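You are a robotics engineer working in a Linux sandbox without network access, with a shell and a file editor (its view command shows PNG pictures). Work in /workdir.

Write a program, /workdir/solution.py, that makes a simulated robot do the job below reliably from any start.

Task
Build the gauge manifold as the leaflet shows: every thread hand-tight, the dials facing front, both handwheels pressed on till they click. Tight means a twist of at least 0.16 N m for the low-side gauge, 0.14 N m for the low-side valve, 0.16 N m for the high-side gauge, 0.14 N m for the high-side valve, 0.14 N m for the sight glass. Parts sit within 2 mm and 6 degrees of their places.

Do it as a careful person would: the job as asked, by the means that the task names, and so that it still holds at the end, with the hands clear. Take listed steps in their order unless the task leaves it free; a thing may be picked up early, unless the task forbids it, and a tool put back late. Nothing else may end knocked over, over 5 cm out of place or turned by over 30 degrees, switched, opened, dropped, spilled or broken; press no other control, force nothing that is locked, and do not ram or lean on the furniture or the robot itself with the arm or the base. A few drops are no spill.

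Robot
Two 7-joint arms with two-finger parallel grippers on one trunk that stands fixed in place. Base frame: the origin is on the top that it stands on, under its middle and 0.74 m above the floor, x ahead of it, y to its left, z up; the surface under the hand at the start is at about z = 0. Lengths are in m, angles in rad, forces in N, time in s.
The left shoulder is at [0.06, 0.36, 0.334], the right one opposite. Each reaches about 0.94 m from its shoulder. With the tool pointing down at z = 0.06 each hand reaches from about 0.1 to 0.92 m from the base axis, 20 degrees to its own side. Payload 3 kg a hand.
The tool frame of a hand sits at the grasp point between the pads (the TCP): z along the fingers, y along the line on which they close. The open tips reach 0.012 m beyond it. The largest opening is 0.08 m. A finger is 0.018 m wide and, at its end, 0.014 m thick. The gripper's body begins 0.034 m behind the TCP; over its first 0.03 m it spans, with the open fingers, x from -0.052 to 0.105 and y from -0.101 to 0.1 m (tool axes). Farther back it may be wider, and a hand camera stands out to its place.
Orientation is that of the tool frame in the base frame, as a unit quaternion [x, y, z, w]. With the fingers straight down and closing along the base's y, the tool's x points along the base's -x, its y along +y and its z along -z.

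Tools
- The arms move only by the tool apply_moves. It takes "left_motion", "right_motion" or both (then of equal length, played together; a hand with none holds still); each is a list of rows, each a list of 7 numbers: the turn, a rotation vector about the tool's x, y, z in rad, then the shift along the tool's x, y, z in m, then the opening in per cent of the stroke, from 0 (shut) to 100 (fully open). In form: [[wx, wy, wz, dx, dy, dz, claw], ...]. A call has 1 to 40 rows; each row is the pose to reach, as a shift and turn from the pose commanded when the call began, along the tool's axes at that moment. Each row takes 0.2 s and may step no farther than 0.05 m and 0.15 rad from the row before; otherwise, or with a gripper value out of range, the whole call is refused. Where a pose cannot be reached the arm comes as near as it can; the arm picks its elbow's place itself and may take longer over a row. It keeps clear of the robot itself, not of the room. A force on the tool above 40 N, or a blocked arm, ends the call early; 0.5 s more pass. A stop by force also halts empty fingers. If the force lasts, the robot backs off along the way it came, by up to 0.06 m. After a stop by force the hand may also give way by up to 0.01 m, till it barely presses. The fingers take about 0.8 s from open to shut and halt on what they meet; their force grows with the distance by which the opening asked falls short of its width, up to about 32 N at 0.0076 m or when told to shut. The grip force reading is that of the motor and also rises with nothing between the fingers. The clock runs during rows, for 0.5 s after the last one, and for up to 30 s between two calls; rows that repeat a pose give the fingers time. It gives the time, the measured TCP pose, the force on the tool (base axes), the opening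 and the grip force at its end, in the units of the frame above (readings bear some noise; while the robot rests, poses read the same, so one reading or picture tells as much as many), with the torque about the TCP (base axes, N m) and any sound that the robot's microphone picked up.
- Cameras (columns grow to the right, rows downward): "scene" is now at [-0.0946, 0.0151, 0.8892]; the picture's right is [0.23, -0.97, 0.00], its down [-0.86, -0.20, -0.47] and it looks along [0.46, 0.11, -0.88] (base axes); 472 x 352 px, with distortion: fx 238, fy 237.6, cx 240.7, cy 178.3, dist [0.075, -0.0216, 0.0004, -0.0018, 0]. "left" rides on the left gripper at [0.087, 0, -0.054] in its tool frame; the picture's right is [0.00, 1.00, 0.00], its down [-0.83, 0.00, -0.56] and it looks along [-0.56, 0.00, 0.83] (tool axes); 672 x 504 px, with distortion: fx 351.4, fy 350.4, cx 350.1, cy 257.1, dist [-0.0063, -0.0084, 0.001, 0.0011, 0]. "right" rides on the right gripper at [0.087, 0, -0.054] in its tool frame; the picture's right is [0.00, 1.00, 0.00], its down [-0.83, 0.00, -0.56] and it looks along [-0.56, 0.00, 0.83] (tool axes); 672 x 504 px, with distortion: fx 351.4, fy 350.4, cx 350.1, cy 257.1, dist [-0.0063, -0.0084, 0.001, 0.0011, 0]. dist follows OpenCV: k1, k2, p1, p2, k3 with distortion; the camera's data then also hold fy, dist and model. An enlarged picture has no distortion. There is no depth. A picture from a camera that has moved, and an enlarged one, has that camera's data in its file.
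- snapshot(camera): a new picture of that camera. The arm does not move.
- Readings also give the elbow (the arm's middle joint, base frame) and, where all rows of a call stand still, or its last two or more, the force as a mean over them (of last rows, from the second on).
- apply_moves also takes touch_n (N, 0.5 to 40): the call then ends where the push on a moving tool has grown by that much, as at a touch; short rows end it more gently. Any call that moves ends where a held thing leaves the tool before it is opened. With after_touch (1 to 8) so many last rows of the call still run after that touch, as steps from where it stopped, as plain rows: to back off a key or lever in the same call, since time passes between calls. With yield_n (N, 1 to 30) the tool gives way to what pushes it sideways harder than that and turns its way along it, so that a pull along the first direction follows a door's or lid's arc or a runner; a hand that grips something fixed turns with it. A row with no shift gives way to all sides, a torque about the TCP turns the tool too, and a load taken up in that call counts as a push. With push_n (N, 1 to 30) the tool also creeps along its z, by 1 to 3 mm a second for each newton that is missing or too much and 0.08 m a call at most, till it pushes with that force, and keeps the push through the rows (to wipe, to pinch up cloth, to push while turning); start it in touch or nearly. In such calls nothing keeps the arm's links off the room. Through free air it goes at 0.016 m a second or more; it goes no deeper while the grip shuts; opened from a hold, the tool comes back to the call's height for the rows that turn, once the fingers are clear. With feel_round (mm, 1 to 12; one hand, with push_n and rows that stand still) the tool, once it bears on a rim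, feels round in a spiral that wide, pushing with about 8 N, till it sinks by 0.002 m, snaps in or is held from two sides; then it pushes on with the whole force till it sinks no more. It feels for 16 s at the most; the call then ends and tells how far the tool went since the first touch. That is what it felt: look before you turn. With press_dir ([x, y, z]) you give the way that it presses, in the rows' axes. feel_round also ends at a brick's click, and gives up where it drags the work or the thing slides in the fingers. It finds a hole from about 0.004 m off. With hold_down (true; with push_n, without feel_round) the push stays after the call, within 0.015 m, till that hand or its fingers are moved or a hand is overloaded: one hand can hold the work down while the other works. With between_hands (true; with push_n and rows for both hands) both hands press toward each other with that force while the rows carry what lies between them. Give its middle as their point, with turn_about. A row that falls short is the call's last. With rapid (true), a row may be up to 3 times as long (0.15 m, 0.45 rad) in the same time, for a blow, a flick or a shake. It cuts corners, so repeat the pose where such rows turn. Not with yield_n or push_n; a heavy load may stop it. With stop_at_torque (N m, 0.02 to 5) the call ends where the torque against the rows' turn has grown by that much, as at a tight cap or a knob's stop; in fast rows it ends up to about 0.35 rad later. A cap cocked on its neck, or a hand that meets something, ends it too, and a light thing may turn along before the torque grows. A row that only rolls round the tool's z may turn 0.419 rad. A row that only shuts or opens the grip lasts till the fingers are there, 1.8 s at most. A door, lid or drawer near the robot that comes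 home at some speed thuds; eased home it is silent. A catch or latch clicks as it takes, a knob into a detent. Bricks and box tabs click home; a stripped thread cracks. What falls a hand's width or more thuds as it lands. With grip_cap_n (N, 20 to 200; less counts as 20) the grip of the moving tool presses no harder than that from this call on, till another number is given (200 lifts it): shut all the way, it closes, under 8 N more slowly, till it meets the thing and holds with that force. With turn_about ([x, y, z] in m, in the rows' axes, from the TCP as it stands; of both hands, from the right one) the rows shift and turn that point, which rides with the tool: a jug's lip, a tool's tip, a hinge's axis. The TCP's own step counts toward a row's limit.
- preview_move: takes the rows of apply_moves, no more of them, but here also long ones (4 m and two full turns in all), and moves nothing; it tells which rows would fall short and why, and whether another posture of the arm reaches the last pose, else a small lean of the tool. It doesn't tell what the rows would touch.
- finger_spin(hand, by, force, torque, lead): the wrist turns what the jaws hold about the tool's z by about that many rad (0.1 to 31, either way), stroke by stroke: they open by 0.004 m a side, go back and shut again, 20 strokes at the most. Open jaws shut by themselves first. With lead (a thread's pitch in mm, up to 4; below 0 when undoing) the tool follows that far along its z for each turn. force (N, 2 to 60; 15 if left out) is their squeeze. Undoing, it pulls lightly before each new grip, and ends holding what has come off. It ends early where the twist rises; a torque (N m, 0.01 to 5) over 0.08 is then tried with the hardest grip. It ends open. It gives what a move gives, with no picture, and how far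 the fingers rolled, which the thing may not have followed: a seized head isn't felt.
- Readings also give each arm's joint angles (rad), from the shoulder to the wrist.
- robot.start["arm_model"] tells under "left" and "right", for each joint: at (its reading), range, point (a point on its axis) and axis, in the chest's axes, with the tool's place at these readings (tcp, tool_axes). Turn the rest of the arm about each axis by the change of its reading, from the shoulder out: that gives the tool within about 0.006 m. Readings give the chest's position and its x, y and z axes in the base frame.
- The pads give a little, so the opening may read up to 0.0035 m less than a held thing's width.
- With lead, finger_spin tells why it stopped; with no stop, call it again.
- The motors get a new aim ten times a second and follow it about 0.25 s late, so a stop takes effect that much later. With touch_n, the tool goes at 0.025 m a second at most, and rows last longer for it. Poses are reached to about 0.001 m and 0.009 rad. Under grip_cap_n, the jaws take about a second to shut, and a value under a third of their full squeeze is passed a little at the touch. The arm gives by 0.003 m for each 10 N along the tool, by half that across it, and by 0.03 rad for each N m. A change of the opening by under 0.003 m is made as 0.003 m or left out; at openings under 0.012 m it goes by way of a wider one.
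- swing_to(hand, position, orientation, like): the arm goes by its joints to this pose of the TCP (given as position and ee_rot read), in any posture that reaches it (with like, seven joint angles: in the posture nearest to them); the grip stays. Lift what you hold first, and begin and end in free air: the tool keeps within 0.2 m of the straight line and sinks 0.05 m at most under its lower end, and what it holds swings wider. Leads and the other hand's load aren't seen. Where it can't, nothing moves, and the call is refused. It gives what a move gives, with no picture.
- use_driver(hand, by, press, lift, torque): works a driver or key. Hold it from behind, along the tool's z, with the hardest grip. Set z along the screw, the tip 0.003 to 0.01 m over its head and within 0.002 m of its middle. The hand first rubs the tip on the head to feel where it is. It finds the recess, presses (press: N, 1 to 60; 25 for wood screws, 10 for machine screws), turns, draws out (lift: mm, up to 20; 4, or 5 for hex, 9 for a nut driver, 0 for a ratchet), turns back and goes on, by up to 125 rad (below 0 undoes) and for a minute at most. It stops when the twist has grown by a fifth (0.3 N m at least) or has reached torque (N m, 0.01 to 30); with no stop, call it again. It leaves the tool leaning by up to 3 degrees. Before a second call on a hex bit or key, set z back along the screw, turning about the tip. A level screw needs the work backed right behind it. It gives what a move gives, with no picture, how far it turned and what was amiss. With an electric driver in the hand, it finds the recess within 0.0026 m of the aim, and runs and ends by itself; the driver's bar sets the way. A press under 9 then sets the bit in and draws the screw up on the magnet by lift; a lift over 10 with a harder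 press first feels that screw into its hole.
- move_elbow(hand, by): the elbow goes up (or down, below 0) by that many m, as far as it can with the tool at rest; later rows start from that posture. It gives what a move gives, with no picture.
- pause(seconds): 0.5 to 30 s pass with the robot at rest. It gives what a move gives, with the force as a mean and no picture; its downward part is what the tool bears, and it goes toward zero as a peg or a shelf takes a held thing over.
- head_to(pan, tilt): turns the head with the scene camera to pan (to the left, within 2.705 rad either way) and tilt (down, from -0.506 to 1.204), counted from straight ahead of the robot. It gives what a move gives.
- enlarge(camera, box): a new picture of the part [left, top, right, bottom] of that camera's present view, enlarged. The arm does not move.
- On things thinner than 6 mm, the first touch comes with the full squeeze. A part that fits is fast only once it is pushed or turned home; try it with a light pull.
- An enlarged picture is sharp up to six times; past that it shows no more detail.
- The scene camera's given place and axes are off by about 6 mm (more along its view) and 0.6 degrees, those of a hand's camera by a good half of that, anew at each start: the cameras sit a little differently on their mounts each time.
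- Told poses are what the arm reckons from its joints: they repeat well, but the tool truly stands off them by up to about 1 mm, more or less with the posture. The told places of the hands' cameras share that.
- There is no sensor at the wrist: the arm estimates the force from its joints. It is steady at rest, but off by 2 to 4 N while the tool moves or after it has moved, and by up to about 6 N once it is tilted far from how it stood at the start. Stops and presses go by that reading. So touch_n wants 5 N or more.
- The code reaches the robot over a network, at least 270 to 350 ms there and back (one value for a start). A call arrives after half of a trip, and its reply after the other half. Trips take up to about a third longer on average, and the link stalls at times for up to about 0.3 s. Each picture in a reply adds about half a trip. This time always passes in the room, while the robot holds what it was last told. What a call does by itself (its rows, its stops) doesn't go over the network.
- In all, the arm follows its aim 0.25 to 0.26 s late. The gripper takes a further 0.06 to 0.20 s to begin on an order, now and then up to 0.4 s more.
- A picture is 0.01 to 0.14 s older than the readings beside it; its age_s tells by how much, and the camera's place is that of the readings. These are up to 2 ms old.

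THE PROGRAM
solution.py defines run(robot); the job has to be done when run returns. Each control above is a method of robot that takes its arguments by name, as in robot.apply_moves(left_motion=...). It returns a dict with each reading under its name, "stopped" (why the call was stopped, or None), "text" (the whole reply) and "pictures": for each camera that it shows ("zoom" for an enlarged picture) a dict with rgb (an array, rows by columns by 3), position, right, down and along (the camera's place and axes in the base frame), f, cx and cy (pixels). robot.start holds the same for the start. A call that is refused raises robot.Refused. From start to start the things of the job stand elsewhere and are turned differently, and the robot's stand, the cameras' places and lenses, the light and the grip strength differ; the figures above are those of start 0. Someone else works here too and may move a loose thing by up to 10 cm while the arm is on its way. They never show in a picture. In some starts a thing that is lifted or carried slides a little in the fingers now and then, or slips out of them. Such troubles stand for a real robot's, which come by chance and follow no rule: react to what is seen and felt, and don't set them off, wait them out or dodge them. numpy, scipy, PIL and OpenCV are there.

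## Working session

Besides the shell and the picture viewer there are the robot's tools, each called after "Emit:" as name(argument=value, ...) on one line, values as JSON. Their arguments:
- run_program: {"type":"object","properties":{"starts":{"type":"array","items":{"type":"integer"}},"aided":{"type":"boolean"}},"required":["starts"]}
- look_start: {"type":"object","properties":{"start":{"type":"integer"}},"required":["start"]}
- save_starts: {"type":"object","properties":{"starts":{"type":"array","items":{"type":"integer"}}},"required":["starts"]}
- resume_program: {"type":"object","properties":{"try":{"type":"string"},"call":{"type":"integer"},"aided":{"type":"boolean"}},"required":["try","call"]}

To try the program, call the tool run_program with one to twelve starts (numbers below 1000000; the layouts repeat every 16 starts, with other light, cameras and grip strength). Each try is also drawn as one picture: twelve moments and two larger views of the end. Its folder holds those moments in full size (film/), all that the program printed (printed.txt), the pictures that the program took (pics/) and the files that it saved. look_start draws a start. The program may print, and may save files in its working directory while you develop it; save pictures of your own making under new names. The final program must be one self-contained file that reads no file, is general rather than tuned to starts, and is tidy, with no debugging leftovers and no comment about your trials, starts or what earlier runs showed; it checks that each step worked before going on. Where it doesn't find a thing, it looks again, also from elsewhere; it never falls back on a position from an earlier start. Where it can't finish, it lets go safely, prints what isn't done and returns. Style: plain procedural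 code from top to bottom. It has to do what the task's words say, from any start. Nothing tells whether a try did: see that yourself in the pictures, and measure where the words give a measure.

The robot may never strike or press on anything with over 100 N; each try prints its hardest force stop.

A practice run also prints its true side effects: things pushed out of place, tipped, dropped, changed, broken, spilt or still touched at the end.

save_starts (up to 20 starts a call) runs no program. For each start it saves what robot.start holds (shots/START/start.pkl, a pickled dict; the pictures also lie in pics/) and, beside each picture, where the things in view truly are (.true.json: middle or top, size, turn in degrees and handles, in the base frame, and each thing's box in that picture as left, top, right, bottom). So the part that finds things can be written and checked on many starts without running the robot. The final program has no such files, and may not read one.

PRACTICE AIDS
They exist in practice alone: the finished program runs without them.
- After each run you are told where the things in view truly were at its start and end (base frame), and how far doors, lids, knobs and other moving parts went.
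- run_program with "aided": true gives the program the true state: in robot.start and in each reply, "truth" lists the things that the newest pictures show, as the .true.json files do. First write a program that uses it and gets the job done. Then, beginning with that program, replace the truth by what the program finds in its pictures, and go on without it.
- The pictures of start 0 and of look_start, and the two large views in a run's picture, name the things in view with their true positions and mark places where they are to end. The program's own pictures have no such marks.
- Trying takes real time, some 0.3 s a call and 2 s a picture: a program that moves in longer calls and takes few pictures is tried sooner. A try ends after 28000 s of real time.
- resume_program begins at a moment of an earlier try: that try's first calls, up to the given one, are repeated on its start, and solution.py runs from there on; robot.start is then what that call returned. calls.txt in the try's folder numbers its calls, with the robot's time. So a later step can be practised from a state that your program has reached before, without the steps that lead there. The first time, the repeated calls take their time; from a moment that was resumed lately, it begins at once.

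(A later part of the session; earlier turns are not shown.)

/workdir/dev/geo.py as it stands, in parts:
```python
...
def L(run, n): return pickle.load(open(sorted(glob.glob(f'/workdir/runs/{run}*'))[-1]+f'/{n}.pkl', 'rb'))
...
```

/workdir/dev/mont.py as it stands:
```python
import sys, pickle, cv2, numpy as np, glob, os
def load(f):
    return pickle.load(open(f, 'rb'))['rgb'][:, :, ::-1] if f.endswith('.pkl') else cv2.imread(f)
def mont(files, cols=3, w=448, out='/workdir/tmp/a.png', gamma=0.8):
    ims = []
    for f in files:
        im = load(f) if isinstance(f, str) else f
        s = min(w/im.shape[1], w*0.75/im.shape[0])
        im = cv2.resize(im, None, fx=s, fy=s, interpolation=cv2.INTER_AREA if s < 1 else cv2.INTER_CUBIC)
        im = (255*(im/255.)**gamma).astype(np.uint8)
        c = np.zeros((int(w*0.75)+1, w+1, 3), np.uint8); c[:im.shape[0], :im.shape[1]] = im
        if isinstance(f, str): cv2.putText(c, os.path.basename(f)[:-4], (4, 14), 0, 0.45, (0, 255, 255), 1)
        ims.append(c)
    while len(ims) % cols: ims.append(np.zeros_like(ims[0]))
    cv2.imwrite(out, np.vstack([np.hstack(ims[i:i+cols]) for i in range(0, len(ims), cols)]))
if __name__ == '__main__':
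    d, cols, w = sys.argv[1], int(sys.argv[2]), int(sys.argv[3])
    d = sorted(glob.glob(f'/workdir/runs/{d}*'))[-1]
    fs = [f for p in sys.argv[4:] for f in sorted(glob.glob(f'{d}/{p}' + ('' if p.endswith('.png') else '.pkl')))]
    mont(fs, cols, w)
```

View /workdir/tmp/a.png

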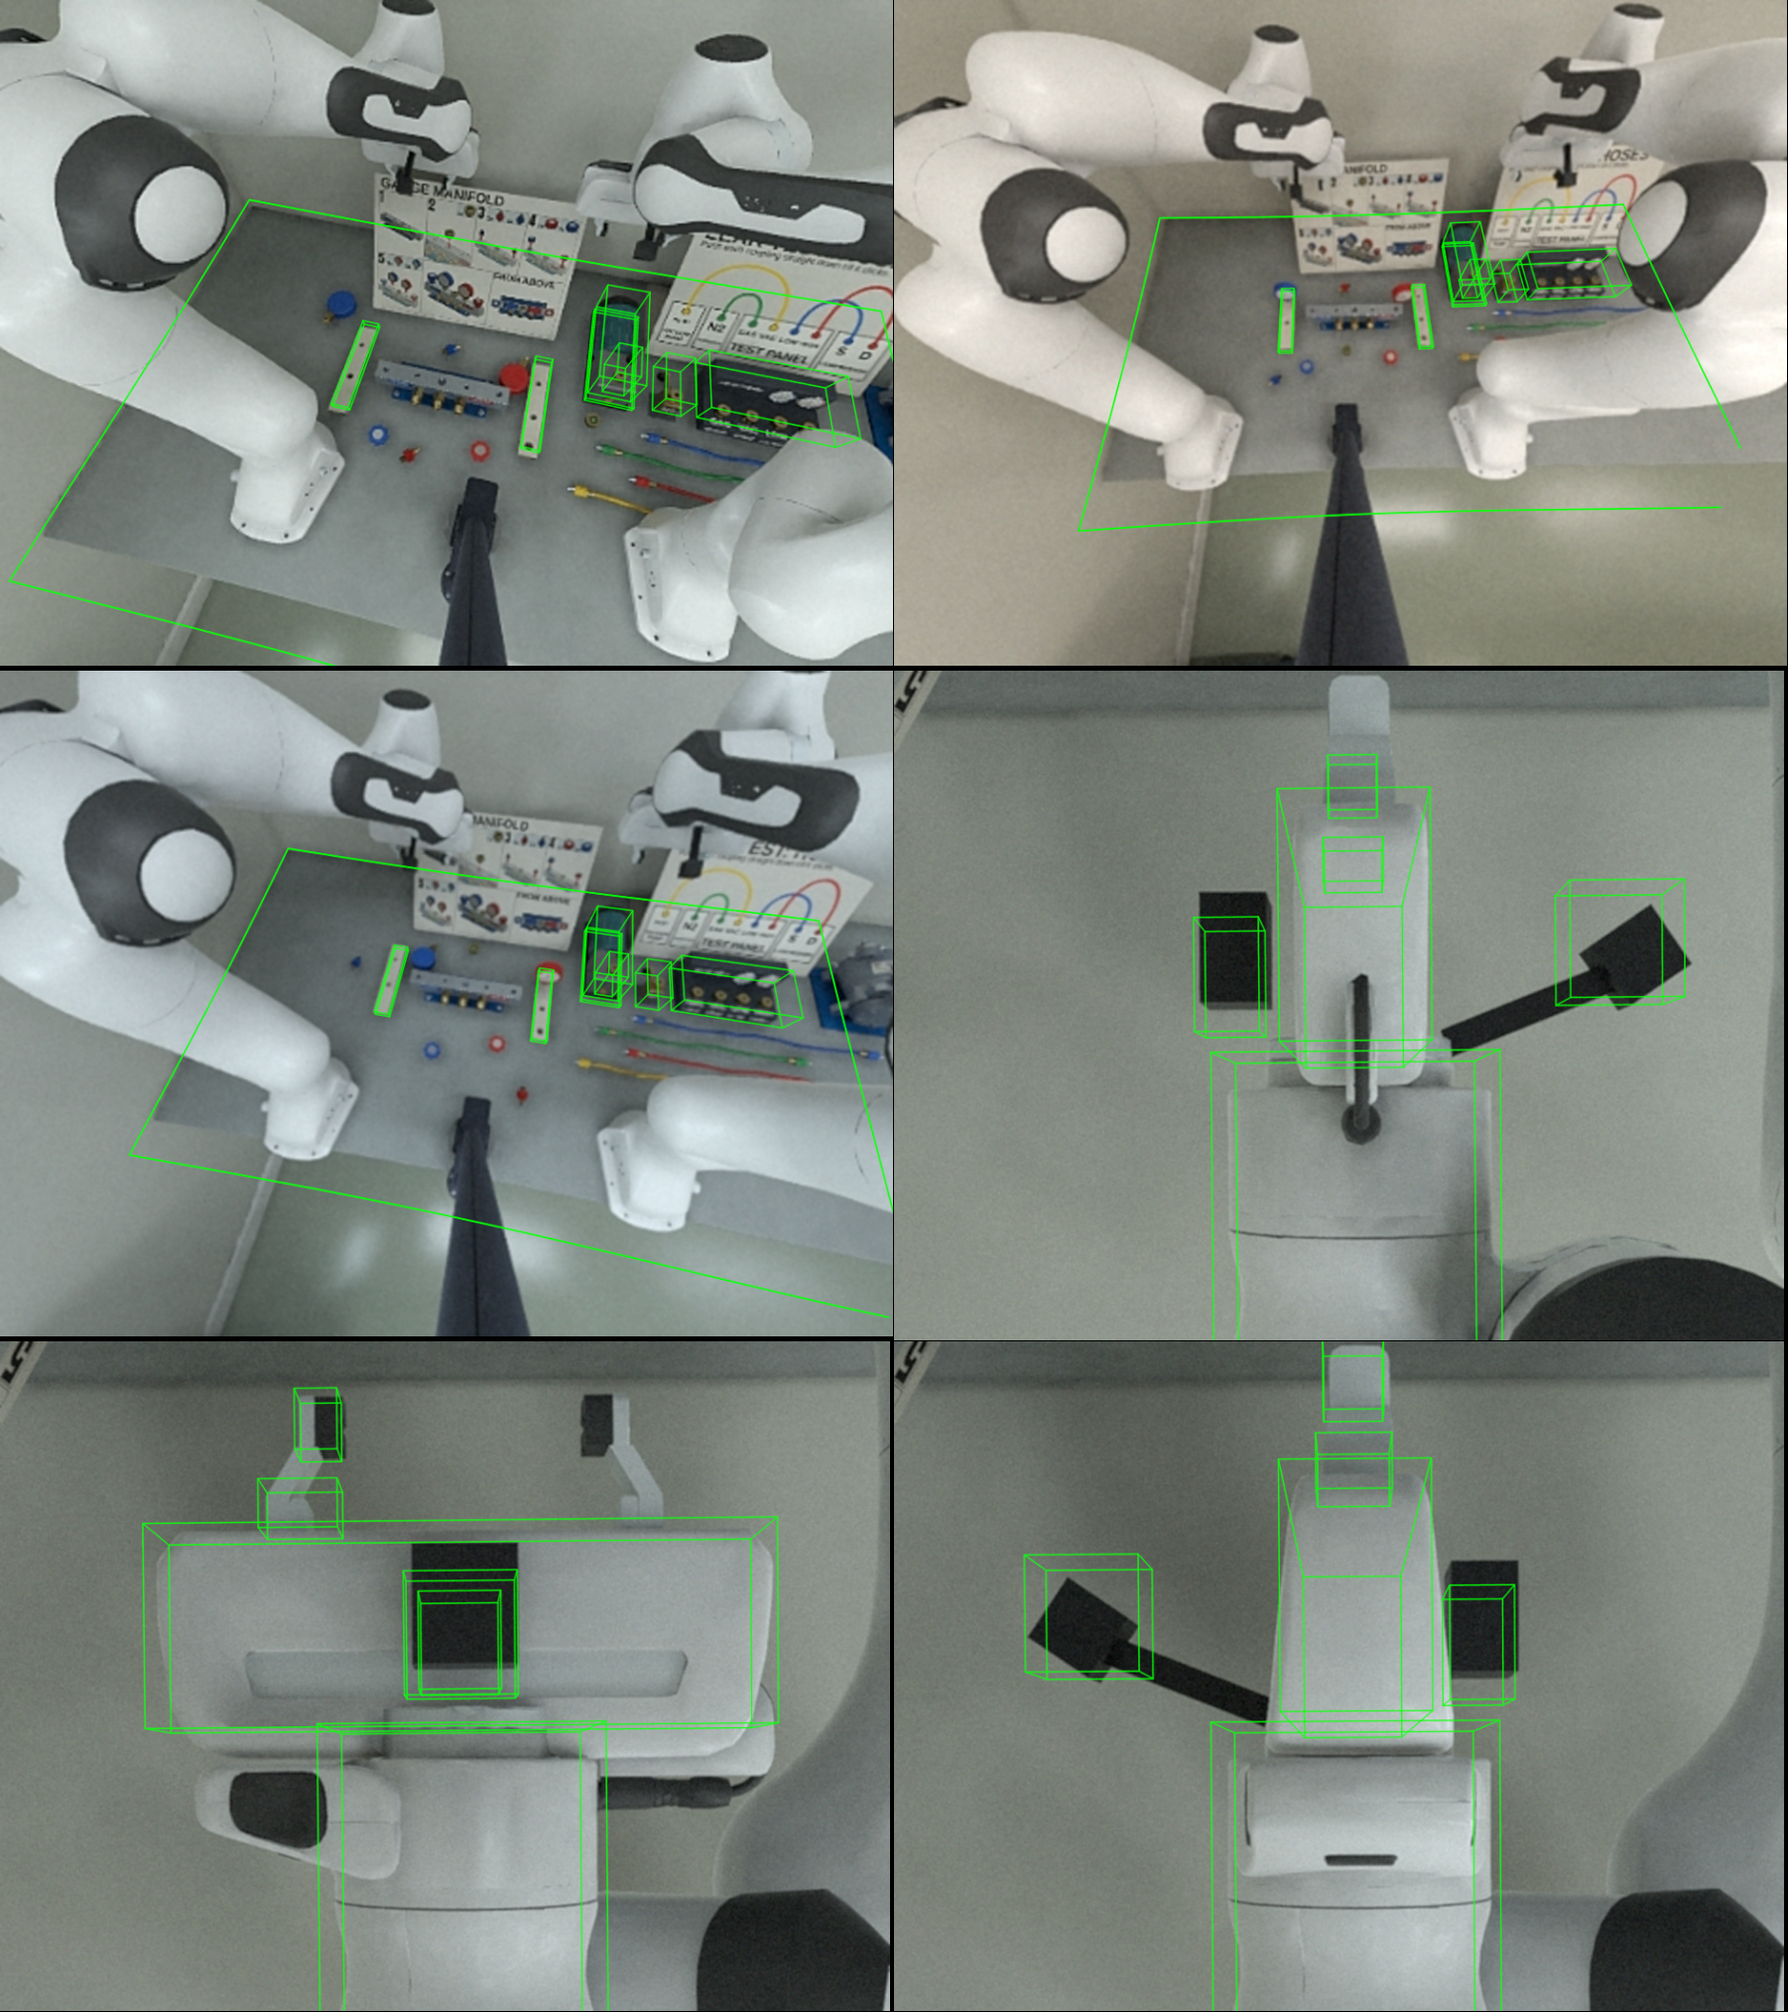

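```bash
cd /workdir
cd dev; cat > col.py <<'E'
from geo import *
from mont import mont
def hues(rgb):
    im = cv2.GaussianBlur(rgb.astype(np.float32), (0, 0), 0.8)
    few = im[::4, ::4].reshape(-1, 3)
    grey = few[(np.ptp(few, axis=1) < 0.3 * few.max(1)) & (few.max(1) > 40) & (few.max(1) < 240)]
    gain = np.median(grey.mean(1, keepdims=True) / grey, axis=0)
    r, g, b = np.moveaxis(im * gain, 2, 0)
    step = lambda v, at, soft: np.clip((v - at) / soft + .5, 0, 1)
    red = step((r - np.maximum(g, b)) / (r + 12), .33, .16)
    blue = step((b - np.maximum(r, g)) / (b + 12), .25, .16)
    teal = step((g - r) / (np.abs(b - r) + 4), .42, .1)
    brass = step((np.minimum(r, g) - b) / (np.maximum(r,g) + 12), .2, .12)
    return np.dstack([blue*(1-teal)+.3*blue*teal, brass*(1-red), red])
ims=[]
for run,n in (('005','valve0'),('005','valve1'),('005','gauge0'),('004','sight1'),('004','wheel0'),('018','sc0'),('005','man2'),('018','envl2')):
    p=L(run,n); ims+=[p['rgb'][:,:,::-1],(hues(p['rgb'])*255).astype(np.uint8)]
mont(ims,4,450,gamma=1)
E
python col.py; ls ../runs/011* ../runs/013* ../runs/014* | grep pkl | tr '\n' ' '; grep -h -o "stopped in row[^|]*" ../runs/01[1-7]*/printed.txt | sort | uniq | cut -c1-200 | head -8; python -c "
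import pickle;s=pickle.load(open('../shots/0/start.pkl','rb'));print(s['arm_model']['left']);print({k:(v if k!='rgb' else v.shape) for k,v in s['pictures']['left'].items()})
p=pickle.load(open('../runs/018_start0/sc0.pkl','rb'));print({k:(v if k!='rgb' else v.shape) for k,v in p.items() if k[:4] not in ('left','righ')})"
```

```text
a0.pkl a1.pkl a2.pkl a3.pkl a4.pkl s.pkl a0.pkl a1.pkl b00.pkl b03.pkl b06.pkl b09.pkl b12.pkl b15.pkl b17.pkl c0.2.pkl c0.25.pkl c0.3.pkl d0.pkl d1.pkl d2.pkl d3.pkl d4.pkl a0.pkl a1.pkl a15.pkl a20.pkl a25.pkl a30.pkl b0.pkl b1.pkl c0.pkl c1.pkl c2.pkl c3.pkl c4.pkl c5.pkl stopped in row 11 (right hand): the force on the tool changed by as mu
stopped in row 11 (right hand): the force on the tool changed by as much as was asked; the commanded pose now  
stopped in row 12 (right hand): the force on the tool changed by as mu
stopped in row 12 (right hand): the force on the tool changed by as much as was asked; the commanded pose now  
stopped in row 15 (left hand): the torque grew by the amount asked; the commanded pose is now the measured one 
stopped in row 17 (left hand): the force on the tool changed by as muc
stopped in row 17 (left hand): the force on the tool changed by as much as was asked; the commanded pose now l 
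stopped in row 17 (left hand): the torque grew by the amount asked; the commanded pose is now the measured one 
{'at': [0.18623, -0.09006, 0.08255, 2.28324, 0.0089, 0.94789, 0.26337], 'range': [[-2.86234, 2.86234], [-1.72788, 1.72788], [-2.86234, 2.86234], [0.10472, 3.03687], [-2.86234, 2.86234], [-0.57596, 3.12414], [-3.64774, 2.07694]], 'point': [[0.06, 0.36, 0.0], [0.06, 0.36, 0.0], [0.0321, 0.3653, 0.3148], [0.1113, 0.3434, 0.3221], [0.4587, 0.249, 0.1652], [0.4587, 0.249, 0.1652], [0.5437, 0.2262, 0.0582]], 'axis': [[0.0, 0.0, -1.0], [0.1852, 0.9827, 0.0], [0.0883, -0.0166, -0.996], [0.2652, 0.9642, 0.0074], [-0.7843, 0.2113, 0.5833], [0.2602, 0.9655, 0.0002], [-0.0001, -0.0002, 1.0]], 'slides': [False, False, False, False, False, False, False], 'tcp': [0.5437, 0.2262, -0.0418], 'tool_axes': [[-1.0, -0.0002, -0.0001], [-0.0002, 1.0, 0.0002], [0.0001, 0.0002, -1.0]]}
{'position': array([0.4564, 0.2267, 0.3455]), 'right': array([-1.1e-03,  1.0e+00,  6.0e-04]), 'down': array([8.271e-01, 6.000e-04, 5.620e-01]), 'along': array([ 0.562 ,  0.0011, -0.8271]), 'f': 351.4, 'cx': 350.1, 'cy': 257.1, 'fy': 350.4, 'dist': array([-0.0063, -0.0084,  0.001 ,  0.0011,  0.    ]), 'model': 'radial', 'age_s': 0.026, 'rgb': (504, 672, 3)}
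{'position': array([-0.0946,  0.0151,  0.8892]), 'down': array([-0.86  , -0.1985, -0.4701]), 'along': array([ 0.458 ,  0.1057, -0.8826]), 'f': 699.2, 'cx': 266.1, 'cy': 112.3, 'age_s': 0.018, 'rgb': (351, 472, 3), 'hand': None}
```

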